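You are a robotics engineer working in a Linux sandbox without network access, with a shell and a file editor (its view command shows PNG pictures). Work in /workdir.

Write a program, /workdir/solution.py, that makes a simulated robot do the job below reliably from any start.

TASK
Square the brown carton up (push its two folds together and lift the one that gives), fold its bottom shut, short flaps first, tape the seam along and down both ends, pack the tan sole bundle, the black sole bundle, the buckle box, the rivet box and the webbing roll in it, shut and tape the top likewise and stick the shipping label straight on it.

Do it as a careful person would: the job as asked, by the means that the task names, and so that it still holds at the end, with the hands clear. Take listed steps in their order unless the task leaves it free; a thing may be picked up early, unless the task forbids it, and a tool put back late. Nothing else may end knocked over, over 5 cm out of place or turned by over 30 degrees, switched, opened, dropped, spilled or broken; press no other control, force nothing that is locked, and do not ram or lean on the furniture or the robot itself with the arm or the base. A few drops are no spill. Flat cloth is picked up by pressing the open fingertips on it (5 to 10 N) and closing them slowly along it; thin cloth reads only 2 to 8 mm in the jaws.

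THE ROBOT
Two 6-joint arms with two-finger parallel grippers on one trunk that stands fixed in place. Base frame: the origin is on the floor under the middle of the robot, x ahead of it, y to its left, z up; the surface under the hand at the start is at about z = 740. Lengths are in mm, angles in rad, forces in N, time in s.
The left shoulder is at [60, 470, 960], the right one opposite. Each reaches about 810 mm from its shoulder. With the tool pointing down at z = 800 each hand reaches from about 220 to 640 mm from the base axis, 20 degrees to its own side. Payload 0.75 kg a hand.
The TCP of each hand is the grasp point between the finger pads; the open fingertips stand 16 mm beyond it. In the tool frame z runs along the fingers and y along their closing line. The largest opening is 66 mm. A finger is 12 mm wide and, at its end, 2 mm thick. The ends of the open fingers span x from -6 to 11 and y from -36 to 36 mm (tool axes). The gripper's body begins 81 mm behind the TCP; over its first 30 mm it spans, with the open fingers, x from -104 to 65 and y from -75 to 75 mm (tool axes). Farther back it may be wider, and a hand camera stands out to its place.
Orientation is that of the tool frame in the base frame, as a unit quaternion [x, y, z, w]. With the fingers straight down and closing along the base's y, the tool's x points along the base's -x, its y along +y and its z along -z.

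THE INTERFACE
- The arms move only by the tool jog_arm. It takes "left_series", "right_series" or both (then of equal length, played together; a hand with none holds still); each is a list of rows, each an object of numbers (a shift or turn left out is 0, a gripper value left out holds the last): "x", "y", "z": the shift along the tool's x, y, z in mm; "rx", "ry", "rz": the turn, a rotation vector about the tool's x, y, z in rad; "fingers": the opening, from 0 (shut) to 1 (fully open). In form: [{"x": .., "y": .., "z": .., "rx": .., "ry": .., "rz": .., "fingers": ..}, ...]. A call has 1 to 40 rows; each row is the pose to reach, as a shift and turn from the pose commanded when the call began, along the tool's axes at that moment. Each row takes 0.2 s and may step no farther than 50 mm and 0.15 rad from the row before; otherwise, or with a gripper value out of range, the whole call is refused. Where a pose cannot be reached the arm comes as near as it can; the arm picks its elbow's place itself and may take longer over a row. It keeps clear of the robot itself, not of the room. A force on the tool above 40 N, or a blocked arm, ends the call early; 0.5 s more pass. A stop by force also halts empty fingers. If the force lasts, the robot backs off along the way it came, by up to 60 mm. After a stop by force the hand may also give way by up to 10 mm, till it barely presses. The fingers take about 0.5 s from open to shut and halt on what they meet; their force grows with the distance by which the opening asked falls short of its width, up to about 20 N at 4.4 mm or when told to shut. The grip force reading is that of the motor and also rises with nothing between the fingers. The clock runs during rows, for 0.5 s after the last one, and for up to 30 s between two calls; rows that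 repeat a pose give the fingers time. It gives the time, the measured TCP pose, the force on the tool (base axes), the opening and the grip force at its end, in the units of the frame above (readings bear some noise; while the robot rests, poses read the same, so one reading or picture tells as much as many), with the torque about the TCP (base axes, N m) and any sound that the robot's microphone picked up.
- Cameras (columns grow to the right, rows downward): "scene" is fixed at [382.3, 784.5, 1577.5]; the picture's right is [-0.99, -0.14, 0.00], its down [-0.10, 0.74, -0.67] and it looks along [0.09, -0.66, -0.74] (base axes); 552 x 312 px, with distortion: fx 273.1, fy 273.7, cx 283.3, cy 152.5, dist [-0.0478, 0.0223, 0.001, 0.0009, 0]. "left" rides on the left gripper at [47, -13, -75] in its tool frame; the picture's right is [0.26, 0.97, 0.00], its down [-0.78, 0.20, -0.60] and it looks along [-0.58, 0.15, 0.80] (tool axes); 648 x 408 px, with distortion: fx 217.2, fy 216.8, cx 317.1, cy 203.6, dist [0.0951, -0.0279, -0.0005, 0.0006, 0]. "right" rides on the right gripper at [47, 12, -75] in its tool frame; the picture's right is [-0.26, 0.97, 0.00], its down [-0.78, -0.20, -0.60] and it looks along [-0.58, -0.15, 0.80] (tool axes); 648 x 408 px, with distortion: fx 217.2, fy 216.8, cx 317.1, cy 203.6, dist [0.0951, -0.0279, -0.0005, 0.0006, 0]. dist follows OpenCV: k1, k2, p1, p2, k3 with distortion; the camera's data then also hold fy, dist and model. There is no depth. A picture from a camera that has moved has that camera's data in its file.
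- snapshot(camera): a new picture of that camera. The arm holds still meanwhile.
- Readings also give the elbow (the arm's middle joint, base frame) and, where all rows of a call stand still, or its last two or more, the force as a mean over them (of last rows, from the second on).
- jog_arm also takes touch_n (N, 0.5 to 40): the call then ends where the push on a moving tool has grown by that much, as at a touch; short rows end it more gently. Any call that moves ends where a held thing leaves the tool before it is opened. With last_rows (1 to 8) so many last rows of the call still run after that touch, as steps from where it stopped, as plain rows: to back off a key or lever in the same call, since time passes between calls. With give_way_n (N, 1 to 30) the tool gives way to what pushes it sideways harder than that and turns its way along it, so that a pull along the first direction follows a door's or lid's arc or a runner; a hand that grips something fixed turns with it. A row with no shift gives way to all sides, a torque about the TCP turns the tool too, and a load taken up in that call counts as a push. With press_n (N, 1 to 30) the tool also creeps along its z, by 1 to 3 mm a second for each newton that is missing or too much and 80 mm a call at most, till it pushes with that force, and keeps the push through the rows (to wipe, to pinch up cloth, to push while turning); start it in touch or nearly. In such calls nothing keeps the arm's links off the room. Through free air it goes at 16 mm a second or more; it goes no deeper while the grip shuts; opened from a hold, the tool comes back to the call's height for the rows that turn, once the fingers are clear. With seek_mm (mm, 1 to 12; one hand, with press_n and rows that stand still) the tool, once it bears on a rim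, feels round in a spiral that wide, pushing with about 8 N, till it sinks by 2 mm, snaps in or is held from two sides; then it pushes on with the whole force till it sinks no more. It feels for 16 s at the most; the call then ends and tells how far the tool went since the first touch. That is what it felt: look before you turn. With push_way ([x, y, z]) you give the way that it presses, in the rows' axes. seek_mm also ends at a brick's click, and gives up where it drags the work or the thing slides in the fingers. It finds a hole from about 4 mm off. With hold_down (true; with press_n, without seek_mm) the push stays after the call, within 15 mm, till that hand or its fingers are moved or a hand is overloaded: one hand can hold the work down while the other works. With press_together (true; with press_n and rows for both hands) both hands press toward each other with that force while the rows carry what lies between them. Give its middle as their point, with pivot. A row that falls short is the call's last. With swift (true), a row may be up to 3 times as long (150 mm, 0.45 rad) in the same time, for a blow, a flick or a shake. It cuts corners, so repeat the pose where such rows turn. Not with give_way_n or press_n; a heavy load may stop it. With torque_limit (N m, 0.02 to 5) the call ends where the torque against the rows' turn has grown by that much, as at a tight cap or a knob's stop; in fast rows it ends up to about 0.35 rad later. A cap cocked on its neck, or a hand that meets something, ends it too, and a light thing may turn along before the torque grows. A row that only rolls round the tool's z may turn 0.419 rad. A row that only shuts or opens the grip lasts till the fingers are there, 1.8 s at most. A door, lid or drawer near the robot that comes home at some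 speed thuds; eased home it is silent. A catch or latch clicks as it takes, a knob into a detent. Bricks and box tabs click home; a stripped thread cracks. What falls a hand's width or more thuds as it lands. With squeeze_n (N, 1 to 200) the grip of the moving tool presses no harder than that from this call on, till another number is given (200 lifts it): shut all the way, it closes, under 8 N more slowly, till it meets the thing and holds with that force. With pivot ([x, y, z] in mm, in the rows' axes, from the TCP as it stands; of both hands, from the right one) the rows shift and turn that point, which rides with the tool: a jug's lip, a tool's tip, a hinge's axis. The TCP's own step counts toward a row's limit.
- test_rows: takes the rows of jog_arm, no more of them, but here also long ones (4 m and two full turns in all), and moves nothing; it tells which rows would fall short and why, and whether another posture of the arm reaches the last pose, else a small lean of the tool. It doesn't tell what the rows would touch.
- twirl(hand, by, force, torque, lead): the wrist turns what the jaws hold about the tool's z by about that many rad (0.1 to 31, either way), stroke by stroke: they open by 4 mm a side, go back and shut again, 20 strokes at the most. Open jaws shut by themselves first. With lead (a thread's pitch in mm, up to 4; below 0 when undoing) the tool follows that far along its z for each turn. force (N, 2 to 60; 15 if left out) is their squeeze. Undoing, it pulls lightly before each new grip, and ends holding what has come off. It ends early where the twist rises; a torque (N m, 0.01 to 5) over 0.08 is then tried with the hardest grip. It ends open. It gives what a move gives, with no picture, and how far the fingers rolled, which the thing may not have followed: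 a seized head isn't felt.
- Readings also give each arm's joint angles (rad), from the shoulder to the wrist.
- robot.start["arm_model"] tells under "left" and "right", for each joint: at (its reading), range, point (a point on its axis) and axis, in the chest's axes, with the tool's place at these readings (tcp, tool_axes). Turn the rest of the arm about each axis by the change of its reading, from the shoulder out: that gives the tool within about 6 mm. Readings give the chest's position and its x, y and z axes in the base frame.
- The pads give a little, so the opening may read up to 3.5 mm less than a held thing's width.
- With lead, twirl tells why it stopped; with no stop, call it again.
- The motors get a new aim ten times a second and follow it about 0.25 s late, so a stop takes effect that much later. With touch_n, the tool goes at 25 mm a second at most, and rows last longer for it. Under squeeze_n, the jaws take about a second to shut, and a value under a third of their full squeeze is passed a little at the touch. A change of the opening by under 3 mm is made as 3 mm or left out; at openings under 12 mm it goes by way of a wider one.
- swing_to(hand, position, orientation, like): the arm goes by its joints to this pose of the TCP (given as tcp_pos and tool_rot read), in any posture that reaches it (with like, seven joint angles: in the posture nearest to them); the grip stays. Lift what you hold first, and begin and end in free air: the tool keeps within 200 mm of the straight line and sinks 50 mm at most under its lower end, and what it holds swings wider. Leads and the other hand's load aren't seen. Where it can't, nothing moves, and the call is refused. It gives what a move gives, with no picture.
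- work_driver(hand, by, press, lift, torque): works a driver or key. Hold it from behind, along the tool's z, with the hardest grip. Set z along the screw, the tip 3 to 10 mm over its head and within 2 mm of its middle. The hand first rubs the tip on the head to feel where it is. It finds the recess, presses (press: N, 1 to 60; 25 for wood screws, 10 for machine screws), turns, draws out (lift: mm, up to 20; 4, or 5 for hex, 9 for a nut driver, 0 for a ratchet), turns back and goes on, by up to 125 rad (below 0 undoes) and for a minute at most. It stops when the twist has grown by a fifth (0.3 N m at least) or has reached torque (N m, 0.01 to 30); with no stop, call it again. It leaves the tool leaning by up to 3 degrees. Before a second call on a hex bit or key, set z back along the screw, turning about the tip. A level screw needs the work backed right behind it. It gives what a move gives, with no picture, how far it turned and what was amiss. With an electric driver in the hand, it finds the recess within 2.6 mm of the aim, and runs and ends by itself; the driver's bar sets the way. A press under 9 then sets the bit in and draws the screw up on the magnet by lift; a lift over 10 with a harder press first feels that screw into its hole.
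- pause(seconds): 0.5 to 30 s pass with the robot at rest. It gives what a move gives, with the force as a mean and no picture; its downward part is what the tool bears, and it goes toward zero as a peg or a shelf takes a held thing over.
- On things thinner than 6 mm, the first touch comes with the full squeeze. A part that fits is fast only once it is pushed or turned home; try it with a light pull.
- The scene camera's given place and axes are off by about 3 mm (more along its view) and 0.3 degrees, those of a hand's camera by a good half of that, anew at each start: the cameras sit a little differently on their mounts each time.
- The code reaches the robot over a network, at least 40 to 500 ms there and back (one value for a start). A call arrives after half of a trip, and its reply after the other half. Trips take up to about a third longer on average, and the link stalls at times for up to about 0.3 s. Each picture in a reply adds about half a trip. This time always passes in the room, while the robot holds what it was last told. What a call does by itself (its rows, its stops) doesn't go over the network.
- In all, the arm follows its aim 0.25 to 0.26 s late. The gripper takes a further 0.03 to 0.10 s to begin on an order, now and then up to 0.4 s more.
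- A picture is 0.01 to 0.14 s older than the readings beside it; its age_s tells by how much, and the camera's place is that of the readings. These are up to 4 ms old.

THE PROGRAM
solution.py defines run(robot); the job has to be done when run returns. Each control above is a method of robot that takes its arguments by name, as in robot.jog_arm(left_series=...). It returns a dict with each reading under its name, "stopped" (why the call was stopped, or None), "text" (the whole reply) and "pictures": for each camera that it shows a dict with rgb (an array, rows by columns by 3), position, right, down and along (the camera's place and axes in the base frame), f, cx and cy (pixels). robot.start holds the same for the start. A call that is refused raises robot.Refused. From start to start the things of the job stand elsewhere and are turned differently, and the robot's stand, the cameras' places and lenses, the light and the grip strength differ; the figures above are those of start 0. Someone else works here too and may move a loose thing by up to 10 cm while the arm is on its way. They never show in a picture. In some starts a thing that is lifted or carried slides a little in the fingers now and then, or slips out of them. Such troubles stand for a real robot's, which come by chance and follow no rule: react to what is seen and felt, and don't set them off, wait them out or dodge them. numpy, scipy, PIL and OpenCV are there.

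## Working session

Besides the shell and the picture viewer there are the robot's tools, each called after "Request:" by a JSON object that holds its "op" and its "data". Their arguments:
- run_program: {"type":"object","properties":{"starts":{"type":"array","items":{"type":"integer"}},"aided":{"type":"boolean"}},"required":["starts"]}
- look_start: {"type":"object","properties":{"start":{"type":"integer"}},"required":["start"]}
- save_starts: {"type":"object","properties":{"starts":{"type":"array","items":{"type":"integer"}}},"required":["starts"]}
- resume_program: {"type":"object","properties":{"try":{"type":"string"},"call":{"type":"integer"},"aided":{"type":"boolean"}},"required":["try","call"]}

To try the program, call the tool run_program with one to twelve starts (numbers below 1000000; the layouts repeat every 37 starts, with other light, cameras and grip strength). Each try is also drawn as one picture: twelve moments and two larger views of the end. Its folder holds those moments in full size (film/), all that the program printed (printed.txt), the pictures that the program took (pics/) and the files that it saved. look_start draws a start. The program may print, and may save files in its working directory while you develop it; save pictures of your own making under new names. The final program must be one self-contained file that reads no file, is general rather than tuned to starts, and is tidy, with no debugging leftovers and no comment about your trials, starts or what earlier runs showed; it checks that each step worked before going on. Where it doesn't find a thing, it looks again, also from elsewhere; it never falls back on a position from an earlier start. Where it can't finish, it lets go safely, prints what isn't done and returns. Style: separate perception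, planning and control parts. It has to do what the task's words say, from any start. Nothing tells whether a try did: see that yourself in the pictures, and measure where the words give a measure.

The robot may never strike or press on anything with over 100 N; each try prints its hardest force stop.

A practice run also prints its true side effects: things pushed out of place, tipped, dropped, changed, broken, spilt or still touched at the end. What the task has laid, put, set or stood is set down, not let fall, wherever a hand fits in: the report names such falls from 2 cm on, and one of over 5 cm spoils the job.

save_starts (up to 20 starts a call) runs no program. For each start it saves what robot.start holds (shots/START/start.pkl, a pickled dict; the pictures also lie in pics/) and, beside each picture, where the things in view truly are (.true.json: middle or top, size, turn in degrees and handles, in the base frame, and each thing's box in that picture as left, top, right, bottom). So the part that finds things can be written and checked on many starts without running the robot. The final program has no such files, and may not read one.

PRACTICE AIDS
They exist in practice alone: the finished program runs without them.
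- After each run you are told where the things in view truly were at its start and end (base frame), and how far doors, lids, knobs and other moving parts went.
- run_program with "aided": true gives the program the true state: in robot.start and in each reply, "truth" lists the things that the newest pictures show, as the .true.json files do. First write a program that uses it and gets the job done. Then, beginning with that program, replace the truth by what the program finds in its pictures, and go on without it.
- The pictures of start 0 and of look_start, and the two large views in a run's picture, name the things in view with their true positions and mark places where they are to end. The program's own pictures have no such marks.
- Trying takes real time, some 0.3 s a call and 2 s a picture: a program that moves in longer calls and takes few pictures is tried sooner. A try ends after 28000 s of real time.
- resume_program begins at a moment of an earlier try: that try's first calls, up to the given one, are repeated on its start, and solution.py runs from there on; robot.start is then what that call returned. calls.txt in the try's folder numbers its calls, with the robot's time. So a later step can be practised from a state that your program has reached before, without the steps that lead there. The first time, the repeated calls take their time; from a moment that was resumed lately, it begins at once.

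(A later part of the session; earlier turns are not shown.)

```bash
cd /workdir && sed -n 1,420p src/job.py
```

```text
# ======================================================================
# Looking
# ======================================================================

SURVEY = [(380, 400, 1060, 0, 0, 0), (400, 110, 950, 20, -90, -30), (500, 110, 890, 20, -30, -30), (400, 110, 890, 0, -120, 90),
          (350, 230, 890, 40, 0, 0), (500, 350, 950, 40, -30, 120), (350, 350, 890, 40, -150, 30)]
FROM_ABOVE = [(330, 80, 180), (260, 70, 90), (330, 72, 0), (400, 75, 270)]
FROM_THE_SIDES = [{'left': (380, 35, 85), 'right': (380, 30, 110)}, dict.fromkeys(SIDE, (450, 60, 130))]


def look_from(rig, side, target, distance, elevation, azimuth):
    arm = rig.arms[side]
    obstacles = rig.bench.obstacles() + rig.arms[OTHER[side]].boxes()
    rig.travel(side, lookout(side, target, distance, elevation, azimuth, obstacles, arm.load), None if arm.holds else 66)


def survey(rig, again):
    """Calibrate the arms and cameras on what lies on the table, and note where it lies."""
    views = []
    for left, right in zip(range(7), (0, 4, 5, 6, 1, 2, 3)):
        rig.move(leaning('left', *SURVEY[left]), leaning('right', *SURVEY[right]), free=True, fingers=66)
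        views += [rig.look(camera) for camera in ('left', 'right', 'scene')[:2 if left % 3 else 3]]
    rig.eyes.find_rolls(views)
    found = rig.calibrate(views, search_table(views), (24, 18, 12, 8, 5, 3))
    rig.bench = Bench(found)
    for side, board in rig.bench.boards.items():
        steep = []
        for way in FROM_ABOVE[:2]:
            look_from(rig, side, place(board, (0, 0, 50)), *way)
            steep.append(rig.look(side))
        found.update(search_things(steep, BELONGS[side], rig.bench, board[:3, 3]))
        views += steep
    found['flat'] = right_way_round(views, found['flat'])
    rig.bench = Bench(rig.calibrate(views, found, (8, 5, 3, 3)))
    for name in BELONGS['left'] + BELONGS['right']:
        if name not in rig.bench.places:
            look_for(rig, name)


def look_for(rig, name):
    """Search for a thing from above its board, and then from above the table between the boards."""
    bench = rig.bench
    side = 'left' if name in BELONGS['left'] else 'right'
    board, between_boards = bench.boards[side][:3, 3], vec(bench.carton.x, bench.carton.y + 170 * SIDE[side], TABLE_Z)
    for middle, way in [(middle, way) for way in FROM_ABOVE for middle in (board, between_boards)]:
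        with suppress(Trouble):
            look_from(rig, side, middle + vec(0, 0, 50), *way)
            found = search_things([rig.look(side)], [name], bench, middle)
            if found:
                return bench.places.update(found)
    raise Trouble(f'the {name} is not to be seen')


def home_in(rig, side, name, choose_grip, opening):
    """Bring a hand down to just above a thing, watching that thing on the way; returns the grip, in the thing's frame."""
    bench = rig.bench
    for _ in range(4):
        if name not in bench.places:
            look_for(rig, name)
        aimed, grip = bench.places[name], choose_grip()
        rig.travel(side, shift(z=105) @ aimed @ grip, opening)
        for height in (105, 45):
            rig.go(side, shift(z=height) @ bench.places[name] @ grip, speed=100, free=True)
            seen = refine([rig.look(side)], name, bench.places.pop(name))
            if seen is None:
                break
            bench.places[name] = seen
            if np.linalg.norm((seen - aimed)[:3, 3]) > 15:
                break
        else:
            return grip
    raise Trouble(f'the {name} does not stay where it was seen')


def carton_views(rig, *sides):
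    """Pictures from some hands and the fixed camera, with all that could be mistaken for the carton blanked."""
    views = [rig.look(camera) for camera in (*sides, 'scene')]
    for view in views:
        view.hide(rig.bench.things(*rig.bench.packed) + [place(arm.pose, box) for arm in rig.arms.values() for box in arm.load])
    return views


def inspect(rig):
    """Look at the carton from three sides, unless that was the last thing done; notes and returns how it stands."""
    bench = rig.bench
    if bench.seen_at == rig.reply['t']:
        return bench.carton
    for ways in FROM_THE_SIDES:
        for side, way in ways.items():
            look_from(rig, side, bench.carton.middle, *way)
        views = carton_views(rig, *SIDE)
        for expected in dict.fromkeys((bench.carton, bench.last_seen)):
            carton, agreement = find_carton(views, expected)
            if agreement > 0.55:
                bench.carton = bench.last_seen = carton
                bench.views, bench.seen_at = views, rig.reply['t']
                return carton
    raise Trouble('the carton is not to be made out')


def confirm(rig, *sides):
    """Make sure from close by that the carton is still where it was seen."""
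    for view in carton_views(rig, *sides):
        view.hide(rig.bench.things())
        expect(card_share(view, rig.bench.carton) > 0.6, 'the carton has moved')


# ======================================================================
# Handling
# ======================================================================

LONG, SHORT = ('front', 'back'), ('right', 'left')
LONG_FLAP = {'left': 'back', 'right': 'front'}
NO_PUSH = dict.fromkeys(SIDE, (0, 0, 0))


def make_way(rig, side, T):
    """Take a hand away if it is near where the other one is to go."""
    if gap(np.concatenate([hand_points(T, 66), hand_points(T @ shift(z=-55), 66)]), rig.arms[side].boxes()) < 30:
        rig.travel(side, home(side))


def approach(rig, poses, width):
    """Bring both hands, one after the other, to poses in free air beside the carton."""
    make_way(rig, 'right', poses['left'])
    for side in SIDE:
        rig.travel(side, poses[side], width)
    rig.settle(*SIDE)
    confirm(rig, *SIDE)


def pinch(rig, side, T, opening=30.0):
    """Go to a flap and shut the fingers on it."""
    rig.travel(side, T @ shift(z=-52), opening)
    rig.settle(side)
    confirm(rig, side)
    rig.go(side, T, speed=80, free=True)
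    rig.grip(**{side: 0})
    expect(1.2 < rig.arms[side].width < 6, f'the {side} hand has missed the flap')


def release(rig, *sides, opening=18.0):
    """Open the fingers and draw them back."""
    rig.set_down = {}
    rig.grip(**dict.fromkeys(sides, opening))
    rig.move(**{side: rig.arms[side].goal @ shift(z=-50) for side in sides}, speed=100, push=NO_PUSH)


def shift_flat(rig, goal, force=6.0):
    """Take the flat carton between the hands by two opposite edges and slide it to another place."""
    bench = rig.bench
    way = [carried(bench.carton, goal, share) for share in np.linspace(0, 1, 7)]
    boards = [board_solid(side, T) for side, T in bench.boards.items()]
    lift = 16 * any(gap(np.concatenate(stage.solids()), boards) < 1 for stage in way[1:])
    shares = [{side: [(side, turn, lean) for lean in (0, 20, -20, 35, -35)] for side in SIDE} for turn in (0, -90, 90, 180)]
    hands = choose_both(shares, lambda option: [edge_hook(option[0], stage, *option[1:], 12) for stage in way],
                        [bench.obstacles('carton')] * len(way), dict.fromkeys(SIDE, 66), 10, 'shift the carton')

    def both(stages, off=0.0, up=0.0):
        return {side: [shift(z=up) @ edge_hook(side, stage, *hands[side][1:], off) for stage in stages] for side in SIDE}

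    def pushes(stage):
        return {side: place(rz(stage.yaw + hands[side][1]), (0, -SIDE[side] * force, 0)) for side in SIDE}

    def at(stage, off, up):
        return {side: poses[0] for side, poses in both([stage], off, up).items()}

    approach(rig, at(way[0], 14, 40), 66)
    rig.move(**at(way[0], 14, 14), speed=80, free=True)
    rig.rehearse(at(way[0], 14, 3), at(way[0], 6, 0))
    rig.move(**at(way[0], -1, 0), speed=15)
    rig.move(**at(way[0], -1, 0), push=pushes(way[0]))
    for stage in way:
        rig.move(**at(stage, -1, lift), speed=60, push=pushes(stage))
    bench.carton = goal
    rig.move(**at(goal, -1, 0), speed=30)
    rig.move(**at(goal, 10, 0), speed=40, push=NO_PUSH)
    rig.move(**at(goal, 12, 40))


def open_tube(rig):
    """Push the two folds together, lift the right one, and bend the tube far past square so that it stays open."""
    tube, left, right = rig.bench.carton, rig.arms['left'], rig.arms['right']
    slide, shear = np.clip((tube.y + 30) / 138, 0, 1), max(tube.shear, 2)
    C = tube.frame @ shift(y=slide * WIDTH * (1 - cos(shear)))

    def hooks(back_off, up=0.0):
        return {side: shift(z=up) @ T for side, T in zip(SIDE, opening_stage(C, shear, heights, slide, back_off))}

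    def span():
        return np.linalg.norm(place(left.pose, (0, 33, TIP)) - place(right.pose, (0, -33, TIP)))

    def follow(angles, forces, speed, rows=2):
        for angle, force in zip(angles, forces):
            if angle >= shear:
                L, R, way = opening_stage(C, angle, heights, slide)
                rig.move(L, R, speed=speed, rows=rows, push={'left': -force * way * (1, 1, 0), 'right': force * way})

    for heights in ((2, 8.5), (1.5, 10), (1, 7), (3, 8.5)):
        approach(rig, hooks(13, 40), 66)
        rig.move(**hooks(13, 16), speed=80, free=True)
        rig.rehearse(hooks(13, 3), hooks(5))
        rig.move(**hooks(-1.5), speed=12)
        follow((shear,), (8,), 10, rows=5)
        before = span()
        if abs(before - np.hypot(LENGTH + WIDTH * cos(shear), WIDTH * sin(shear))) < 8:
            follow((4, 6, 10, 13, 16, 23, 30), (12, 16, 18, 18, 17, 16, 15), 40)
            if shear > 15 or before - 25 < span() < before - 3:
                break
            follow((16, 10, shear), (12, 10, 4), 40)
        rig.move(**{side: [hooks(5)[side], hooks(13, 40)[side]] for side in SIDE}, speed=40, push=NO_PUSH)
    else:
        raise Trouble('neither fold gives')
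    follow((45, 60, 72, 82), (15, 14, 12, 10), 60)
    C, parted = C @ shift(y=9 - slide * WIDTH * (1 - cos(82))), left.goal
    rig.bench.carton = Tube(*C[:2, 3], tube.yaw, 56)

    def lean_on(angle, down, across, away=None):
        pushes = {'right': place(rz(tube.yaw), (0, across, -down)), **({'left': (0, 0, 0)} if away else {})}
        rig.move(away and shift(*place(rz(tube.yaw), (0, *away))) @ parted, notch(C, angle), speed=50, rows=3, push=pushes)

    for stage in ((88, 20, 7), (96, 20, 6, (30, 5)), (106, 16, 4, (80, 30)), (118, 12, 3, (130, 90)), (134, 11, 2)):
        lean_on(*stage)
    rig.wait(5)
    for stage in ((115, 8, 1), (95, 6, 1), (75, 4, 1), (60, 2, 0), (48, 0, 0)):
        lean_on(*stage)
    rig.go('right', [shift(y=-10, z=up) @ right.goal for up in (15, 90)], free=True)


def stand_carton(rig):
    """Take the empty carton by a long flap and stand it on the packing spot; a lying tube opens further as it hangs."""
    bench, carton = rig.bench, rig.bench.carton
    lying = isinstance(carton, Tube)
    hanging = carton.changed(shear=max(carton.shear, 80)) if lying else carton
    goal = free_place(bench, Carton(0, 0, 0, hanging.shear, carton.legs, carton.flaps), PACKING_SPOT)

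    def way(option):
        name, grip, swerve = option
        about = shift(*place(inv(hanging.crease(name)), hanging.middle))
        start, end = (stage.crease(name) @ about for stage in (carton, goal))
        high = shift(z=930 - start[2, 3] if lying else 15) @ start, shift(z=45 if lying else 15) @ end
        stages = [turned(between(*high, share, 0), swerve * sin(180 * share)) for share in np.linspace(0, 1, 16 if lying else 4)]
        return [on_flap(carton, name, ry(-9 * lying) @ grip)] + [T @ inv(about) @ ry(carton.flaps[name]) @ grip
                                                                 for T in stages + [shift(z=8) @ end, shift(z=-2) @ end]]

    def checked(option):
        poses = way(option)
        return [poses[0] @ shift(z=-52), *poses, poses[-1] @ shift(z=-50)]

    def grips(side):
        return [(name, grip, SIDE[side] * (tilt - 15) * lying) for tilt in (25, 35, 45, 15, 55) for name in (('back',) if lying else LONG)
                for grip in flap_grips(carton, name, side, 45 * SIDE[side] * lying, 44, (tilt,))]

    obstacles = [bench.obstacles(*LONG)] * 2 + [bench.obstacles('carton')] * 19
    side, option = choose_hand({side: grips(side) for side in ('right', 'left')}, checked, obstacles, 40, 'take the carton')
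    poses = way(option)
    rig.travel(OTHER[side], home(OTHER[side]))
    pinch(rig, side, poses[0], 40)
    rig.set_down = {side: poses[1::-1]}
    rig.go(side, poses[1:-2], speed=120, free=True)
    rig.set_down, bench.carton = {side: poses[-2:]}, goal
    expect(rig.arms[side].width > 1.2, 'the carton has slipped from the fingers')
    rig.go(side, poses[-2], speed=50)
    rig.go(side, poses[-1], speed=25)
    release(rig, side, opening=30)


def bend(rig, angles, rest, force, alongs=(0,), width=0.0):
    """Push the long flaps, one with each hand, to some angles in turn; they are expected to come to rest at `rest`."""
    carton = rig.bench.carton
    strokes = list(zip([carton.flaps] + [dict.fromkeys(LONG, angle) for angle in angles], angles))

    def stroke(start, end, shares):
        way = np.sign(end - start['front'])
        return [(carton.changed({name: start[name] + k * (end - start[name]) for name in LONG}), way) for k in shares]

    def pose(stage, option, off=0.0):
        (bent, way), (name, along, pointing) = stage, option
        return pressing(bent, name, bent.flaps[name], pointing, way, along, off=off, width=width)

    def both(stages, off=0.0):
        return {side: [pose(stage, hands[side], off)[0] for stage in stages] for side in SIDE}

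    checked = [stage for start, end in strokes for stage in stroke(start, end, (0, 0.5, 1))]
    shares = [{side: [(name, along, T) for T in (astride() if width else pointings((15, 30, 45)))] for side, name in zip(SIDE, order)}
              for along in alongs for order in (LONG, LONG[::-1])]
    hands = choose_both(shares, lambda option: [pose(stage, option, 14)[0] for stage in checked],
                        [rig.bench.obstacles('carton') + bent.solids() for bent, _ in checked],
                        dict.fromkeys(SIDE, width), what='bend the flaps')
    approach(rig, {side: pose(checked[0], hands[side], 14)[0] for side in SIDE}, width)
    for start, end in strokes:
        stages = stroke(start, end, np.linspace(0, 1, 5))
        rig.move(**both(stages[:1]), speed=40, push=NO_PUSH)
        rig.move(**both(stages[1:]), speed=60, push={side: force * pose(stages[-1], hands[side])[1] for side in SIDE})
        rig.wait(2.5)
    rig.bench.carton = carton.changed(dict.fromkeys(LONG, rest))
    back = [(bent, stages[0][1]) for bent, _ in stroke(dict.fromkeys(LONG, end), rest, (0.5, 1))]
    rig.move(**both(back, 10), speed=90, push=NO_PUSH)


def fold_short_flap(rig, name):
    """Bend a short flap well in while the other hand steadies the carton by its front flap."""
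    bench, carton, holder = rig.bench, rig.bench.carton, OTHER[name]
    grip = choose(holder, [on_flap(carton, 'front', G) for G in flap_grips(carton, 'front', holder, 60, 50, (35, 50))],
                  lambda T: [T @ shift(z=-55), T], bench.obstacles('front'), 30, what='hold the front flap')
    near = towards_end(carton, name, 'front')
    arc = [(carton.flaps[name], 55)] + [(angle, np.interp(angle, (25, 90), (55, 32)))
                                        for angle in (15, 30, 50, 70, 90, 110, 128) if angle > min(carton.flaps[name], 80)]

    def pose(option, angle, along, off=0.0):
        tilt, roll = option
        pointing = rx(roll) @ ry(SIDE[name] * tilt) @ tool((0, 0, 0), (0, 0, -1), (0, -1, 0))
        return pressing(carton, name, angle, pointing, 1, near * along, 52, off)

    pointing = choose(name, [(tilt, roll) for tilt in (15, 30, 45) for roll in (18, 12)],
                      lambda option: [pose(option, *stage)[0] for stage in arc],
                      bench.obstacles(name) + hand_boxes(grip, 0), 0, what='fold its short flap')
    make_way(rig, name, grip)
    pinch(rig, holder, grip)
    rig.travel(name, pose(pointing, *arc[0], 20)[0], 0)
    rig.settle(name)
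    rig.go(name, [pose(pointing, *stage)[0] for stage in arc[:-3]], speed=60)
    rig.go(name, [pose(pointing, *stage)[0] for stage in arc[-3:]], speed=60, push={name: 10 * pose(pointing, *arc[-1])[1]})
    rig.wait(2.5)
    rig.go(name, [pose(pointing, *stage)[0] for stage in ((105, 32), (80, 32), (50, 32))], speed=90, push=NO_PUSH)
    release(rig, holder)
    bench.carton = carton.changed({name: 73.0}, shear=88.0)


def fold_long_flaps(rig, goal):
    """Hold the short flaps down, fold the long ones over them, and take the carton by them to another place."""
    bench, carton = rig.bench, rig.bench.carton
    way = [carried(carton, goal, share) for share in (1 / 3, 2 / 3, 1)]

    def held(side, grip):
        name = LONG_FLAP[side]
        return ([on_flap(carton, name, grip) @ shift(z=-55)] + [on_flap(carton, name, grip, angle) for angle in (None, 35, 70)]
                + [on_flap(stage, name, grip, 62) for stage in way] + [on_flap(goal, name, grip, 45) @ shift(z=-50)])

    grips = {side: choose(side, flap_grips(carton, name, side, 76, 46, (55, 45, 65)), lambda grip: held(side, grip),
                          bench.obstacles('carton'), 30, what='fold its long flap') for side, name in LONG_FLAP.items()}
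    angles = {side: carton.flaps[name] for side, name in LONG_FLAP.items()}

    def rolled(side, angle=None, stage=carton, lift=0.0):
        return shift(z=lift) @ on_flap(stage, LONG_FLAP[side], grips[side], angle)

    def roll(side, low, high):
        rig.go(side, [rolled(side, angle) for angle in (15, 30, 45, 57, 70) if min(low, high - 1) < angle <= high], speed=60)

    locked = max(angles.values()) > 25
    helper = max(angles, key=angles.get) if locked else 'right' if carton.y > 0 else 'left'
    holder = OTHER[helper]
    if not locked:
        boxes = (bench.obstacles(*SHORT) + carton.changed({LONG_FLAP[helper]: 45}).solids(SHORT) + hand_boxes(rolled(helper, 45), 0))
        option = choose(holder, [(SIDE[helper] * across, tilt, camera) for tilt in (0, 7, 14, 21)
                                 for across in (12, 0, 24, -12, -24) for camera in (1, -1)],
                        lambda option: [wedge(carton, *option, height) for height in (-12, 40, 70)], boxes, 56,
                        what='hold the short flaps down')
    make_way(rig, holder, rolled(helper))
    pinch(rig, helper, rolled(helper))
    if not locked:
        rig.travel(holder, wedge(carton, *option, 60), 56)
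        rig.go(holder, wedge(carton, *option, 32), free=True)
        rig.settle(holder)
        rig.go(holder, wedge(carton, *option, -18), speed=40)
        roll(helper, angles[helper], 45)
        rig.go(holder, wedge(carton, *option, 85), speed=100, fingers=40)
    roll(helper, 45, 70)
    bench.carton = carton.changed({LONG_FLAP[helper]: 70, 'left': 88, 'right': 88})
    pinch(rig, holder, rolled(holder))
    roll(holder, angles[holder], 70)
    rig.wait(2)
    rig.set_down = {side: rolled(side, 62) for side in SIDE}
    rig.move(**{side: [rolled(side, 62), rolled(side, 62, lift=10)] for side in SIDE}, speed=40,
             push=dict.fromkeys(SIDE, (0, 0, 0.5 if carton.legs else 3.0)))
    rig.move(**{side: [rolled(side, 62, stage, 10) for stage in way] for side in SIDE}, speed=100)
    rig.set_down, bench.carton = {}, goal.changed({'front': 39, 'back': 39, 'left': 85, 'right': 85})
    rig.move(**{side: [rolled(side, angle, goal) for angle in (62, 48)] for side in SIDE}, speed=40, push=NO_PUSH)
    release(rig, *SIDE)


def flip(rig, goal, force=8.0):
    """Take the carton between the hands by two opposite corners, roll it half a turn and stand it on its taped bottom."""
    carton = rig.bench.carton
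    start = carton.rim @ shift(z=-63) @ rz(DIAGONAL)
    end = level(goal.x, goal.y, goal.yaw - DIAGONAL, TABLE_Z + 63 + CARD / 2)
    high = [level(*A[:2, 3], heading(A), 935) for A in (start, end)]
    stages = [(start, 0), (high[0], 0)] + [(between(*high, k ** 2 / 36, 0), 30 * k) for k in range(1, 7)] + [(end, 180)]
    body = [place(inv(start), plate) for plate in carton.solids()]

    def pose(stage, option, off=0.0):
        (A, roll), (side, way, camera, tilts, swivel) = stage, option
        return A @ rx(way * roll) @ straddle(side, carton.shear, np.interp(roll, (0, 180), tilts), camera, swivel, off)

    def both(stages, off=0.0):
        return {side: [pose(stage, hands[side], off) for stage in stages] for side in SIDE}

    def pushes(stage):
        return {side: -SIDE[side] * force * stage[0][:3, 0] + vec(0, 0, 0.6) for side in SIDE}

    shares = [{side: [(side, way, camera, tilts, swivel) for swivel in (0, -8, 8) for camera in (1, -1)
                      for tilts in ((25, -35), (15, -40), (35, -40), (35, -30))] for side in SIDE} for way in (1, -1)]
    obstacles = [rig.bench.obstacles('carton') + [place(A @ rx(roll), plate) for plate in body] * (roll % 180 == 0)
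                 for A, roll in stages]
    hands = choose_both(shares, lambda option: [pose(stage, option, 18) for stage in stages], obstacles,
                        dict.fromkeys(SIDE, 66), what='turn the carton over')
    approach(rig, {side: pose(stages[0], hands[side], 30) for side in SIDE}, 66)
    rig.move(**both(stages[:1]), speed=40)
    rig.move(**both(stages[:1]), push=pushes(stages[0]))
    expect(abs((rig.arms['left'].lag - rig.arms['right'].lag) @ start[:3, 0]) < 18, 'the hands have missed the corners')
    for k in (1, 3, 5, 7):
        rig.set_down = both(stages[k::-1] if k < 5 else stages[k - 1:])
        rig.bench.carton = carton if k < 5 else goal
        rig.move(**both(stages[max(1, k - 1):k + 1]), speed=100, push=pushes(stages[k]))
    rig.move(**both([(shift(z=12) @ end, 180)]), speed=80)
    rig.set_down = {}
    rig.move(**both([(shift(z=-2) @ end, 180)]), speed=25)
    rig.move(**both(stages[-1:], 30), speed=60, push=NO_PUSH)
```

```bash
cd /workdir && sed -n 420,760p src/job.py
```

```text
    rig.move(**both(stages[-1:], 30), speed=60, push=NO_PUSH)


GRIP_WIDTHS = {'tan sole bundle': 38, 'black sole bundle': 34, 'buckle box': 47, 'rivet box': 41, 'webbing roll': 53, 'gun': 22}


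def pick_up(rig, side, name, choose_grip, opening, squeeze):
    bench, arm = rig.bench, rig.arms[side]
    grip = home_in(rig, side, name, choose_grip, opening)
    T = bench.places[name] @ grip
    rig.go(side, shift(z=30) @ T, speed=60, free=True)
    rig.settle(side)
    rig.go(side, T, speed=60, free=True)
    expect(np.linalg.norm(arm.lag) < 9, f'the fingers have landed on the {name}')
    rig.grip(squeeze, **{side: 0})
    expect(abs(arm.width - GRIP_WIDTHS[name]) < 7, f'the fingers have missed the {name}')
    arm.carry(name, inv(grip))
    del bench.places[name]
    rig.go(side, shift(z=48) @ T, speed=60)


def put_back(rig, side):
    """Lay the gun, or one of the goods, down where it was taken from."""
    arm = rig.arms[side]
    T = arm.taken_at
    rig.travel(side, shift(z=45) @ T)
    rig.settle(side)
    rig.go(side, shift(z=8) @ T, speed=50, free=True)
    rig.go(side, shift(z=-3) @ T, speed=20)
    rig.bench.places[arm.holds] = T @ arm.held
    arm.carry()
    rig.go(side, T, rows=2)
    rig.grip(**{side: min(66, arm.width + 24)})
    rig.go(side, shift(z=50) @ T, speed=80)


def put_in(rig):
    """Set what the right hand holds down in the carton."""
    bench, arm, name = rig.bench, rig.arms['right'], rig.arms['right'].holds
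    way = packing_way(bench, name, inv(arm.held))
    rig.travel('right', way[0])
    rig.settle('right')
    confirm(rig, 'right')
    rig.go('right', way[1:3], speed=100, free=True)
    rig.go('right', way[3], speed=30)
    expect(arm.width > 15, f'the {name} has slipped from the fingers')
    arm.carry()
    rig.grip(right=min(66, arm.width + 14))
    bench.packed[name] = inv(bench.carton.rim) @ slot(bench.carton, name)
    rig.go('right', [way[3] @ shift(z=-25), way[0]], free=True)


class Taping:
    """Runs the gun up the right end, along the seam and down the left end while the right hand holds the carton."""

    WALL, TOP, WEIGHT = LENGTH / 2 + CARD + ROLLER, ROLLER + 2.5, 16.0

    def __init__(self, rig):
        self.rig, self.bench, self.rim = rig, rig.bench, rig.bench.carton.rim

    def at(self, along, height, lean):
        return self.rim @ gun_at(along, height, lean) @ inv(self.rig.arms['left'].held)

    def moved(self, T, *way):
        return shift(*self.rim[:3, :3] @ way) @ T

    def roll(self, stations, speed, forward=0.0, up=0.0):
        """Take the roller through (along, height, lean) with a push; returns what was heard."""
        self.rig.go('left', [self.at(*station) for station in stations], speed=speed,
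                    push={'left': self.rim[:3, :3] @ (forward, 0, up)})
        return self.rig.reply['text']

    def hold(self, T):
        self.rig.go('right', self.moved(T, 0, 0, 12), speed=40)
        self.rig.go('right', T, speed=30)
        self.rig.go('right', T, push={'right': (0, 0, -self.WEIGHT)})

    def lift(self, *way):
        T = self.rig.arms['right'].goal
        self.rig.go('right', self.moved(T, 0, 0, 8), speed=40, push=NO_PUSH)
        self.rig.go('right', self.moved(T, *way))

    def shut_flaps(self):
        ahead = self.rim @ shift(70, 0, 5) @ rz(42) @ tool((0, 0, 0), (sin(42), 0, -cos(42)), (1, 0, 0))
        self.rig.travel('right', self.moved(ahead, 0, 0, 70), 66)
        self.rig.settle('right')
        confirm(self.rig, 'right')
        self.hold(ahead)
        self.bench.carton = self.bench.carton.changed(dict.fromkeys(WALLS, 90.0))

    def up(self):
        self.rig.travel('left', self.at(-150, -42, 0))
        self.rig.go('left', self.at(-138, -42, 0), speed=40, free=True)
        self.rig.settle('left')
        self.roll([(-self.WALL, -42, 0)], 20)
        self.roll([(-self.WALL, -42, 0)], 20, 9)
        self.roll([(-self.WALL, -20, 0)], 30, 9, 2)
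        self.roll([(-self.WALL, 2, 0)], 30, 6, 2)
        self.roll([(-121, 12, 2), (-112, 17, 4)], 25, 2)
        self.roll([(-104, 15, 5)], 25, 0, -9)
        self.roll([(-70, self.TOP, 5)], 30, 0, -10)

    def along(self):
        beside = self.rim @ tool((-20, -62, 3), (sin(25), sin(35), -cos(42)), (1, 0, 0))
        passing = [box for along in (-75, -20, 40) for box in boxes_of('gun', self.rim @ gun_at(along, 14, 8))]
        beside = choose('right', [beside @ rz(turn) for turn in (0, 180, 90, -90)], lambda T: [T],
                        self.bench.obstacles() + passing, 0, 20, 'hold the carton')
        self.lift(10, -120, 25)
        self.rig.travel('right', self.moved(beside, 0, -30, 50), 0)
        self.hold(beside)
        self.roll([(0, self.TOP, 10), (90, self.TOP, 35)], 50, 0, -9)
        self.roll([(108, self.TOP, 60)], 30, 0, -8)

    def down(self):
        self.roll([(120, 11, 74)], 25, 0, -5)
        self.roll([(131, 6, 77), (131, -12, 77)], 30)
        self.roll([(self.WALL, -12, 77)], 20)
        self.roll([(self.WALL, -12, 77)], 20, -10, -2)
        self.roll([(self.WALL, -41, 77)], 15, -10, -2)

    def cut(self):
        self.roll([(self.WALL, -40, 50)], 40, -3)
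        for lean in (42, 36, 30, 24):
            if 'snap' in self.roll([(self.WALL + 0.4 * (44 - lean), -40, lean)], 25, -3):
                break
        self.rig.go('left', self.moved(self.rig.arms['left'].goal, 25, 0, 0), speed=40, push=NO_PUSH)
        self.lift(0, -30, 50)

    def run(self):
        for stage in (self.shut_flaps, self.up, self.along, self.down, self.cut):
            stage()


def peel_label(rig):
    """Pinch the label's loose end and draw it off its feeder."""
    bench, arm = rig.bench, rig.arms['left']
    seen = None
    if 'label' in bench.places:
        look_from(rig, 'left', bench.places['label'][:3, 3], 190, 70, 180)
        seen = refine([rig.look('left')], 'label', bench.places.pop('label'))
    if seen is None:
        look_for(rig, 'label')
    bench.feeder = E = bench.places.setdefault('label', seen)
    rig.travel('left', E @ LABEL_GRIP @ shift(z=-45), 24)
    rig.settle('left')
    rig.go('left', E @ LABEL_GRIP, speed=40, free=True)
    rig.settle('left')
    rig.grip(left=0)
    arm.carry('label', inv(LABEL_GRIP) @ shift(-44) @ ry(24) @ shift(44))
    del bench.places['label']
    rig.go('left', [E @ shift(back, 0, up) @ LABEL_GRIP for back, up in ((-15, 4), (-35, 12), (-55, 30), (-70, 55), (-70, 100))],
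           speed=30)


def lay_label(rig):
    """Set the hanging label's free end on the carton's top, lay the rest down after it and slip the fingers out."""
    carton, arm = rig.bench.carton, rig.arms['left']
    rig.travel('left', label_at(carton, -25, 115, 20))
    rig.go('left', label_at(carton, -25, 100, 20), free=True)
    rig.settle('left')
    confirm(rig, 'right')
    rig.go('left', [label_at(carton, *station) for station in ((-25, 78, 20), (-37, 60, 20), (-48, 38, 20), (-54, 22, 22), (-56, 12, 24))],
           speed=30)
    arm.carry()
    rig.go('left', label_at(carton, -56, 17, 24), fingers=14, rows=4)
    rig.go('left', label_at(carton, -76, 17, 24), speed=20)
    rig.go('left', label_at(carton, -100, 30, 24), speed=30)


def wipe_label(rig, label, force=6.0):
    """Stroke the label down with the shut fingertips, from its middle towards its ends."""
    lanes = [[(0, across), (way * 52, across)] for across in (0, 15, -15, 30, -30) for way in (1, -1)]

    def pose(pointing, spot, off=0.0):
        return touching(pointing, place(label, (*spot, 0)), vec(0, 0, -1), off)

    side, pointing = choose_hand(dict.fromkeys(SIDE, pointings((0, 15, 30))),
                                 lambda pointing: [pose(pointing, lane[1], 12) for lane in lanes[-4:]],
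                                 rig.bench.obstacles(), 0, 'wipe the label')
    make_way(rig, OTHER[side], pose(pointing, (0, 0)))
    rig.travel(side, pose(pointing, (0, 0), 25), 0)
    rig.go(side, pose(pointing, (0, 0)), speed=30)
    rig.go(side, pose(pointing, (0, 0)), push={side: (0, 0, -force)})
    rig.go(side, [pose(pointing, spot) for lane in lanes for spot in (*lane, lane[0])], speed=70)
    rig.go(side, pose(pointing, lanes[-1][0], 30), speed=60, push=NO_PUSH)


# ======================================================================
# The job.  Each step begins with a look, so that it can be taken up again after trouble.
# ======================================================================

def square_up(rig, again):
    bench = rig.bench
    tube = inspect(rig) if again else bench.carton
    if isinstance(tube, Tube) and tube.shear < 40:
        goal = free_place(bench, tube, (455, min(tube.middle[1], 50) + WIDTH / 2, 0), 3)
        if tube.shear < 8 and not (np.linalg.norm(tube.middle - goal.middle) < 18 and abs(tube.yaw) < 8):
            shift_flat(rig, goal)
            inspect(rig)
        open_tube(rig)
        expect(inspect(rig).shear > 35, 'the tube has fallen flat again')
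    if isinstance(bench.carton, Tube):
        stand_carton(rig)
        expect(not isinstance(inspect(rig), Tube), 'the carton has not been stood up')


def put_in_place(rig):
    """See to it that the empty carton stands on the packing spot."""
    for _ in range(2):
        carton = inspect(rig)
        if not carton.near(free_place(rig.bench, carton, PACKING_SPOT), 18, 6):
            stand_carton(rig)


def fold_shut(rig, again):
    bench = rig.bench
    if max(inspect(rig).flaps[name] for name in LONG) < 25 and not bench.packed:
        put_in_place(rig)
    for name in SHORT:
        flaps = inspect(rig).flaps
        if flaps[name] < 50:
            if again or not all(-14 < flaps[long] < 3 for long in LONG):
                bend(rig, (20, -15), -4, 4, width=54)
                inspect(rig)
            again = False
            fold_short_flap(rig, name)
            expect(inspect(rig).flaps[name] > 50, f'the {name} short flap has sprung back')
    carton = inspect(rig)
    goal = free_place(bench, carton.changed(dict.fromkeys(WALLS, 60.0)), TAPING_SPOT)
    if min(carton.flaps[name] for name in LONG) < 25 or not carton.near(goal, 30, 8):
        fold_long_flaps(rig, goal)
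        expect(min(inspect(rig).flaps[name] for name in LONG) > 25, 'a long flap has sprung back')


def is_taped(rig):
    carton = inspect(rig)
    return min(carton.flaps[name] for name in LONG) > 75


def tape_seam(rig, again):
    if not is_taped(rig):
        if min(rig.bench.carton.flaps[name] for name in LONG) < 70:
            bend(rig, (92,), 51, 7, (35, -35))
            inspect(rig)
        if not rig.arms['left'].holds:
            pick_up(rig, 'left', 'gun', lambda: GUN_GRIP, 46, 200)
        Taping(rig).run()
        put_back(rig, 'left')
        expect(is_taped(rig), 'the tape does not hold the seam')


def turn_over(rig, again):
    carton = inspect(rig)
    if carton.legs:
        flip(rig, free_place(rig.bench, Carton(0, 0, 0, legs=False), PACKING_SPOT))
        expect(not inspect(rig).legs, 'the carton has not been turned over')


def open_wide(rig, again):
    put_in_place(rig)
    if max(inspect(rig).flaps[name] for name in LONG) > -32:
        bend(rig, (-80,), -41, 6, width=36)
        expect(max(inspect(rig).flaps[name] for name in LONG) < -28, 'the long flaps have sprung back')


def pack(rig, again):
    bench = rig.bench
    if again:
        inspect(rig)
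    rig.travel('left', home('left'))
    for name in GOODS:
        if name not in bench.packed:
            if not rig.arms['right'].holds:
                pick_up(rig, 'right', name, lambda: packing_grip(bench, name), 66, 12)
            put_in(rig)


def label_on_top(rig):
    """The label's pose on the carton's top, or None."""
    carton = inspect(rig)
    return refine(rig.bench.views, 'label', carton.rim @ shift(-5, LABEL_ACROSS - 2, CARD / 2), (16, 10, 6, 3))


def stick_label(rig, again):
    label = label_on_top(rig)
    if label is None:
        if not rig.arms['left'].holds:
            peel_label(rig)
        lay_label(rig)
        label = label_on_top(rig)
    expect(label is not None, 'the label is not on the carton')
    wipe_label(rig, label)


def clear_hands(rig, again):
    for side in SIDE:
        rig.travel(side, home(side))


def recover(rig):
    """After trouble: set down what the hands hold, but for the label, and draw them back."""
    if rig.set_down:
        with suppress(Trouble):
            rig.move(**rig.set_down, speed=60)
        rig.set_down = {}
    for side, arm in reversed(rig.arms.items()):
        if arm.holds in GRIP_WIDTHS and arm.width < 12:
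            arm.carry()
        with suppress(Trouble):
            if arm.holds in GRIP_WIDTHS:
                put_back(rig, side)
            elif not arm.holds:
                release(rig, side, opening=min(66, arm.width + 16))


STEPS = [('finding the things', survey), ('squaring the carton up', square_up), ('folding the bottom shut', fold_shut),
         ('taping the bottom', tape_seam), ('turning the carton over', turn_over), ('opening the top wide', open_wide),
         ('packing the goods', pack), ('shutting the top', fold_shut), ('taping the top', tape_seam),
         ('sticking the label on', stick_label)]


def carry_out(rig, step, tries=4):
    for attempt in range(tries):
        try:
            step(rig, attempt > 0)
            return True
        except Trouble as trouble:
            print(f'Trouble: {trouble}')
            recover(rig)
    return False


def run(robot):
    rig = Rig(robot)
    for done, (_, step) in enumerate(STEPS):
        if not carry_out(rig, step):
            print('Not done:', ', '.join(what for what, _ in STEPS[done:]))
            break
    if rig.bench:
        carry_out(rig, clear_hands)
```

```bash
cd /workdir && cat src/control.py mock.py
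```

```text
# ======================================================================
# Control: soft arms made to follow poses
# ======================================================================

FRICTION_BAND = vec(0.005, 0.010, 0.008, 0.003, 0.0023, 0.005)
SAG = np.array([[0, 0, 0, 0], [0.0165, 0.010, 0.0024, 0], [0, 0.0098, 0.0022, 0],
                [0, 0, 0.009, 0], [0, 0, 0.005, 0], [0, 0, 0, 0]])
COMPLIANCE = vec(0.0105, 0.0035, 0.003, 0.022, 0.0125, 0.012)
LOADS = {'gun': (4.0, (-130, 45, 0)), 'label': (0.0, (0, 0, 0))}
ROW_TIME, ROW_SHIFT, ROW_TURN, LONGEST_SHIFT, LONGEST_TURN = 0.2, 32.0, 0.10, 46.0, 0.14


def in_steps(ways, step, turn, least=1, about=TIP):
    """Equally long lists of poses, filled in alike so that no step is longer than given."""
    filled = {side: way[:1] for side, way in ways.items()}
    for k in range(len(next(iter(ways.values()))) - 1):
        gaps = np.array([as_six(inv(way[k]) @ way[k + 1]) for way in ways.values()])
        count = max(least, int(np.ceil(max(np.linalg.norm(gaps[:, :3], axis=1).max() / step,
                                           np.linalg.norm(gaps[:, 3:], axis=1).max() / turn))))
        for side, way in ways.items():
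            filled[side] += [between(way[k], way[k + 1], i / count, about) for i in range(1, count + 1)]
    return filled


def row(change, fingers):
    values = dict(zip(('x', 'y', 'z', 'rx', 'ry', 'rz'), as_six(change).tolist()))
    return values if fingers is None else {**values, 'fingers': float(np.clip(fingers / 66.0, 0, 1))}


class Arm:
    """One arm: turns wanted tool poses into commands that allow for sag and joint friction."""

    def __init__(self, side, reading):
        self.side = side
        self.offset = np.zeros(6)
        self.bias = np.zeros(6)
        self.way = np.zeros(6)
        self.push = np.zeros(3)
        self.goal = None
        self.carry()
        self.read(reading)
        self.rejoin()

    def read(self, reading):
        self.q = np.delete(reading[self.side + '_joint angles'], 2)
        self.force = np.array(reading[self.side + '_wrist_force'])
        self.width = reading[self.side + '_grip_width']

    def sag(self, q):
        """How far the joints yield to gravity, to the load and to the push that the hand is to give."""
        axes, points, links = joint_axes(self.side, q)
        torque = (np.cross(axes, place(links[3], self.push_at) - points) @ self.push
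                  + np.cross(axes, place(links[3], self.weight_at) - points)[:, 2] * self.weight) / 1000
        return (SAG * gravity_levers(self.side, q)).sum(1) - COMPLIANCE * torque

    @property
    def pose(self):
        """Where the tool is believed to be."""
        return forward(self.side, self.q + self.offset)

    @property
    def lag(self):
        """How far the fingertips are from where they were sent."""
        return tip_of(self.pose) - tip_of(self.goal)

    def boxes(self):
        """Boxes round the arm and what it holds."""
        return (hand_boxes(self.pose, self.width) + limb_solids(self.side, self.q)[:2]
                + [place(self.pose, box) for box in self.load])

    def carry(self, name=None, held=np.eye(4)):
        """Tell what the hand has taken where it is now, and that thing's pose in the tool's frame."""
        self.holds, self.held, self.taken_at = name, held, self.goal
        self.weight, middle = LOADS.get(name, (1.5 * bool(name), (0, 0, 18)))
        self.weight_at, self.push_at = place(held, middle), held[:3, 3] if name == 'gun' else vec(0, 0, TIP)

    @property
    def load(self):
        return boxes_of(self.holds, self.held) if self.holds else []

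    def rejoin(self, command=None):
        """Take the present place as the goal, as after a stop."""
        self.goal, self.q_goal = self.pose, self.q.copy()
        self.command = forward(self.side, self.aim(self.q)) if command is None else command
        self.push = np.zeros(3)

    def aim(self, q):
        """The joint command that brings the readings to q."""
        return q - self.sag(q) + FRICTION_BAND * self.way + self.bias

    def postures(self, poses):
        """The joint readings to aim for along a list of poses."""
        q, found = self.q_goal + self.offset, []
        for T in poses:
            after = nearest_posture(self.side, T, q)
            if after is None or joint_margin(after) < 0.03 or np.abs(after - q).max() > 0.9:
                raise Trouble(f'the {self.side} arm cannot reach {np.round(T[:3, 3])}')
            q = after
            found.append(q - self.offset)
        return found

    def commands(self, poses, pushes):
        """The poses to command, beginning with the present command, for the hand to pass through these."""
        found = [self.command]
        for T, q, self.push in zip(poses, self.postures(poses), pushes):
            self.way = np.clip(self.way + (q - self.q_goal) / 0.0015, -1, 1)
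            self.goal, self.q_goal, self.command = T, q, forward(self.side, self.aim(q))
            found.append(self.command)
        return found

    def correct(self, offset, base):
        """From now on take the joints to stand this much beyond their readings, and the shoulder to be at `base`."""
        self.command = base @ inv(STANDS[self.side]) @ self.command
        self.offset, STANDS[self.side] = offset, base
        self.goal = forward(self.side, self.q_goal + offset)

    def learn(self, gain):
        """Fold the error left after a move through free air into later commands."""
        self.bias += gain * np.clip(self.q_goal - self.q, -0.05, 0.05) * (np.abs(self.way) == 1)
        self.q_goal = self.q.copy()


class Rig:
    """Both arms and the cameras."""

    def __init__(self, robot):
        self.robot = robot
        self.arms = {side: Arm(side, robot.start) for side in SIDE}
        self.eyes = Eyes(self.arms)
        self.reply = robot.start
        self.bench = None
        self.set_down = {}

    def take(self, reply):
        self.reply = reply
        for arm in self.arms.values():
            arm.read(reply)

    def look(self, camera):
        return self.eyes.view(camera, self.robot.snapshot(camera=camera)['pictures'][camera])

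    def calibrate(self, views, things, reaches):
        """Fit the errors of the arms and cameras to views of some things; returns the poses of those."""
        things = self.eyes.calibrate(views, things, reaches)
        for side, arm in self.arms.items():
            error = self.eyes.errors[side]
            arm.correct(np.radians(error[Eyes.JOINTS]), stand(side, error[Eyes.STAND]))
        return things

    def play(self, tracks, fingers=None, push=None, **options):
        """Run equally long lists of poses, one row each.

        `push` gives, for a hand, the force that it is to exert by the last row, or one for each row."""
        fingers = fingers if isinstance(fingers, dict) else dict.fromkeys(tracks, fingers)
        for side, track in tracks.items():
            self.arms[side].postures(track)
        ways = {}
        for side, track in tracks.items():
            arm = self.arms[side]
            wanted = np.array((push or {}).get(side, arm.push), float)
            ways[side] = arm.commands(track, wanted if wanted.ndim == 2 else np.linspace(arm.push, wanted, len(track) + 1)[1:])
        ways = in_steps(ways, LONGEST_SHIFT, LONGEST_TURN, about=0)
        for first in range(0, len(next(iter(ways.values()))) - 1, 40):
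            series = {side + '_series': [row(inv(way[first]) @ T, fingers.get(side)) for T in way[first + 1:first + 41]]
                      for side, way in ways.items()}
            try:
                self.take(self.robot.jog_arm(**series, **options))
            except self.robot.Refused as refusal:
                for side, way in ways.items():
                    self.arms[side].rejoin(way[first])
                raise Trouble(f'a move was refused: {refusal}')
            stopped = self.reply['stopped'] or ('short of its goal' if 'out of reach' in self.reply['text'] else None)
            if stopped:
                for side in tracks:
                    arm = self.arms[side]
                    arm.rejoin(forward(side, arm.q) if 'now the measured one' in self.reply['text'] else None)
                raise Trouble(f'a move was stopped: {stopped}')

    def move(self, left=None, right=None, speed=160.0, free=False, fingers=None, rows=1, push=None, **options):
        """Go through waypoints with one hand or both in step; `free` says that nothing is touched at the end."""
        ways = {side: way if isinstance(way, list) else [way]
                for side, way in (('left', left), ('right', right)) if way is not None}
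        count = max(len(way) for way in ways.values())
        ways = {side: [self.arms[side].goal] + way + way[-1:] * (count - len(way)) for side, way in ways.items()}
        step = min(ROW_SHIFT, speed * ROW_TIME)
        change = max([np.linalg.norm(force - self.arms[side].push) for side, force in (push or {}).items()], default=0)
        ways = in_steps(ways, step, min(ROW_TURN, step / 100), max(rows, int(change / count / 3) + 1))
        self.play({side: way[1:] for side, way in ways.items()}, fingers, push, **options)
        for side in ways if free else ():
            self.arms[side].learn(0.7)

    def go(self, side, way, **options):
        self.move(**{side: way}, **options)

    def travel(self, side, T, fingers=None):
        """Go round all that is known to a pose in free air."""
        arm, other = self.arms[side], self.arms[OTHER[side]]
        widths = arm.width, arm.width if fingers is None else fingers
        shapes = [thinned(np.concatenate([hand_points(np.eye(4), width)] + [skin(box, 12.0) for box in arm.load]), 12.0)
                  for width in widths]
        out, rest = route(side, arm.q_goal + arm.offset, posture(side, T), shapes, self.bench.obstacles() + other.boxes())
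        if abs(widths[0] - widths[1]) > 4 and len(out) > 2:
            self.follow(side, out)
            self.follow(side, rest, fingers)
        else:
            self.follow(side, out + rest[1:], fingers)
        arm.learn(0.7)

    def follow(self, side, way, fingers=None):
        """Pass through postures at an even pace."""
        poses = [forward(side, q) for q in way]
        steps = np.array([as_six(inv(A) @ B) for A, B in zip(poses, poses[1:])])
        rows = np.r_[0, np.cumsum(np.maximum(np.linalg.norm(steps[:, :3], axis=1) / ROW_SHIFT,
                                             np.linalg.norm(steps[:, 3:], axis=1) / ROW_TURN))]
        times = np.linspace(0, rows[-1], int(rows[-1]) + 2)[1:]
        track = [forward(side, q) for q in np.column_stack([np.interp(times, rows, joint) for joint in np.transpose(way)])]
        self.play({side: track}, fingers, {side: np.zeros((len(track), 3))})

    def settle(self, *sides):
        """Work off the remaining error of hands that hang free."""
        for _ in range(3):
            late = [side for side in sides if np.linalg.norm(self.arms[side].lag) > 1.5]
            if not late:
                break
            self.move(**{side: self.arms[side].goal for side in late}, free=True)

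    def rehearse(self, starts, ends, tolerance=1.0, speed=25.0):
        """Repeat a short approach through free air, correcting it each time, until it ends at the right height."""
        for _ in range(5):
            self.move(**{side: [starts[side], ends[side]] for side in ends}, speed=speed)
            if all(abs(self.arms[side].lag[2]) < tolerance for side in ends):
                break
            for side in ends:
                self.arms[side].learn(0.9)

    def wait(self, seconds):
        self.take(self.robot.pause(seconds=seconds))

    def grip(self, squeeze=200.0, **widths):
        """Open or shut hands and wait until the fingers have come to rest."""
        for _ in range(4):
            before = {side: self.arms[side].width for side in widths}
            self.take(self.robot.jog_arm(**{side + '_series': [row(np.eye(4), width)] * 2 for side, width in widths.items()},
                                         squeeze_n=squeeze))
            if all(min(abs(self.arms[side].width - value) for value in (before[side], widths[side] or -9)) < 1.5 for side in widths):
                break
"""python3 mock.py [-v] starts...: plan the whole job with believed = true state"""
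import sys,pickle,os,time,numpy as np
sys.path.insert(0,'/workdir'); import truthutil
def one(start,verbose):
    os.chdir('/workdir'); ns={}
    exec(compile(open('/workdir/solution.py').read(),'/workdir/solution.py','exec'),ns); ns['MOCK']=2 if verbose else 1
    N=type('N',(),{'__getattr__':lambda s,k:ns[k]})()
    class M:
        class Refused(Exception): pass
        def __init__(s):
            s.start=pickle.load(open(f'/workdir/shots/{start}/start.pkl','rb')); s.T=truthutil.things(start)
            s.start['truth']=list(s.T.values()); s.w={'left':66,'right':66}; s.t=0
        def adopt(s,g): pass
        def rep(s):
            r=dict(s.start); r['pictures']={}; r['text']='t:'; r['t']=s.t; r['truth']=[]
            for h,a in ns['g'].arms.items():
                r[h+'_joint angles']=list(np.insert(a.q_goal,2,0)); r[h+'_grip_width']=s.w[h]
            return r
        def jog_arm(s,**k):
            s.t+=0.8+0.2*max(len(k.get(h+'_series',[])) for h in s.w)
            for h in s.w:
                prev=np.eye(4)
                for r in k.get(h+'_series',[]):
                    T=N.nudge(np.array([r[a] for a in ('x','y','z','rx','ry','rz')])); d=N.as_six(N.inv(prev)@T); prev=T
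                    if np.linalg.norm(d[:3])>50 or np.linalg.norm(d[3:])>.15: print('ROW TOO LONG',d)
                    if 'fingers' in r: s.w[h]=r['fingers']*66 or (40 if ns['spy'].tag=='pick_up' else 2.5)
            return s.rep()
        def pause(s,seconds): s.t+=seconds; return s.rep()
    m=M(); L=pickle.load(open('/workdir/layouts.pkl','rb'))[start%37]
    def survey(rig,again):
        rig.move(N.leaning('left',*N.SURVEY[0]),N.leaning('right',*N.SURVEY[0]))
        rig.bench=N.Bench(L)
        for side,board in rig.bench.boards.items():
            for way in N.FROM_ABOVE[:2]: N.look_from(rig,side,N.place(board,(0,0,50)),*way)
    ns['STEPS'][0]=('survey',survey); ns['Rig'].look=lambda s,c:None
    ns['carton_views']=lambda *a:[]; ns['find_carton']=lambda v,e:(e,1.0)
    ns['refine']=lambda v,n,T,*a: None if n=='label' and a and 'label' in ns['g'].bench.places else T
    if 'tape_contrasts' in ns: ns['tape_contrasts']=lambda v,c:np.full(15,1.0*(c.flaps['front']>85))
    if '-w' in sys.argv: ns['explain']()
    ex=ns['expect']; ns['expect']=lambda c,w: None if 'missed' in w else ex(c,w)
    src=open('/workdir/solution.py').read(); a=src.index('def open_tube'); b=src.index('\ndef ',a)
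    exec(src[a:b].replace('if shear > 15 or','if True or'),ns)
    os.makedirs(f'/tmp/m{start}',exist_ok=True); os.chdir(f'/tmp/m{start}'); open('log.txt','w'); t=time.time(); print(f'[{start}]',end=' ',flush=True); ns['run'](m)
    print(f'     calls {ns["spy"].n} sim {m.t:.0f}s cpu {time.time()-t:.0f}s',flush=True)
for a in sys.argv[1:]:
    if a[0]!='-': one(int(a),'-v' in sys.argv)
```

```bash
cd /workdir && cat > mockall.sh <<'E'
#!/bin/bash
# mockall.sh [starts...]
S="${@:-$(seq 0 36)}"
export OMP_NUM_THREADS=1 OPENBLAS_NUM_THREADS=1
echo $S | tr ' ' '\n' | xargs -P 2 -I{} sh -c 'python3 mock.py {} > /tmp/mock_{}.txt 2>&1'
for s in $S; do cat /tmp/mock_$s.txt | cut -c1-170 | tr '\n' '|' | sed 's/  */ /g' | cut -c1-420; echo; done
E
chmod +x mockall.sh; time ./mockall.sh
```

```text
[0] 5 Trouble: the hands have no room to shift the carton|9 GAVE UP squaring the carton up| calls 11 sim 20s cpu 0s|

[1] 410 finished| calls 412 sim 1034s cpu 17s|

[2] 411 finished| calls 413 sim 1038s cpu 17s|

[3] 5 Trouble: the hands have no room to shift the carton|9 GAVE UP squaring the carton up| calls 11 sim 19s cpu 1s|

[4] 5 Trouble: the hands have no room to shift the carton|8 GAVE UP squaring the carton up| calls 10 sim 19s cpu 0s|

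[5] 5 Trouble: the hands have no room to shift the carton|9 GAVE UP squaring the carton up| calls 11 sim 19s cpu 0s|

[6] 5 Trouble: the hands have no room to shift the carton|9 GAVE UP squaring the carton up| calls 11 sim 19s cpu 0s|

[7] 5 Trouble: the hands have no room to shift the carton|9 GAVE UP squaring the carton up| calls 11 sim 19s cpu 0s|

[8] 5 Trouble: the hands have no room to shift the carton|9 GAVE UP squaring the carton up| calls 11 sim 22s cpu 0s|

[9] 5 Trouble: the hands have no room to shift the carton|9 GAVE UP squaring the carton up| calls 11 sim 20s cpu 0s|

[10] 5 Trouble: the hands have no room to shift the carton|9 GAVE UP squaring the carton up| calls 11 sim 19s cpu 1s|

[11] 5 Trouble: the hands have no room to shift the carton|9 GAVE UP squaring the carton up| calls 11 sim 18s cpu 0s|

[12] 5 Trouble: the hands have no room to shift the carton|9 GAVE UP squaring the carton up| calls 11 sim 19s cpu 1s|

[13] 5 Trouble: the hands have no room to shift the carton|9 GAVE UP squaring the carton up| calls 11 sim 18s cpu 1s|

[14] 36 Trouble: neither hand has room to take the carton|40 GAVE UP squaring the carton up| calls 42 sim 84s cpu 1s|

[15] 410 finished| calls 412 sim 1040s cpu 17s|

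[16] 5 Trouble: the hands have no room to shift the carton|9 GAVE UP squaring the carton up| calls 11 sim 21s cpu 1s|

[17] 5 Trouble: the hands have no room to shift the carton|9 GAVE UP squaring the carton up| calls 11 sim 22s cpu 0s|

[18] 5 Trouble: the hands have no room to shift the carton|9 GAVE UP squaring the carton up| calls 11 sim 26s cpu 1s|

[19] 5 Trouble: the hands have no room to shift the carton|9 GAVE UP squaring the carton up| calls 11 sim 19s cpu 1s|

[20] 5 Trouble: the hands have no room to shift the carton|9 GAVE UP squaring the carton up| calls 11 sim 19s cpu 0s|

[21] 430 finished| calls 432 sim 1069s cpu 18s|

[22] 5 Trouble: the hands have no room to shift the carton|9 GAVE UP squaring the carton up| calls 11 sim 20s cpu 0s|

[23] 5 Trouble: the hands have no room to shift the carton|9 GAVE UP squaring the carton up| calls 11 sim 19s cpu 0s|

[24] 412 finished| calls 414 sim 1042s cpu 17s|

[25] 5 Trouble: the hands have no room to shift the carton|9 GAVE UP squaring the carton up| calls 11 sim 19s cpu 0s|

[26] 5 Trouble: the hands have no room to shift the carton|8 GAVE UP squaring the carton up| calls 10 sim 19s cpu 0s|

[27] 412 finished| calls 414 sim 1042s cpu 18s|

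[28] 191 Trouble: the right hand has no room to pack the tan sole bundle|195 GAVE UP packing the goods| calls 197 sim 495s cpu 9s|

[29] 5 Trouble: the hands have no room to shift the carton|9 GAVE UP squaring the carton up| calls 11 sim 19s cpu 0s|

[30] 5 Trouble: the hands have no room to shift the carton|9 GAVE UP squaring the carton up| calls 11 sim 19s cpu 1s|

[31] 5 Trouble: the hands have no room to shift the carton|9 GAVE UP squaring the carton up| calls 11 sim 19s cpu 0s|

[32] 413 finished| calls 415 sim 1043s cpu 17s|

[33] 5 Trouble: the hands have no room to shift the carton|9 GAVE UP squaring the carton up| calls 11 sim 20s cpu 0s|

[34] 5 Trouble: the hands have no room to shift the carton|9 GAVE UP squaring the carton up| calls 11 sim 19s cpu 0s|

[35] 5 Trouble: the hands have no room to shift the carton|9 GAVE UP squaring the carton up| calls 11 sim 19s cpu 0s|

[36] 412 finished| calls 414 sim 1038s cpu 16s|

real	1m28.566s
user	2m51.863s
sys	0m1.256s
```

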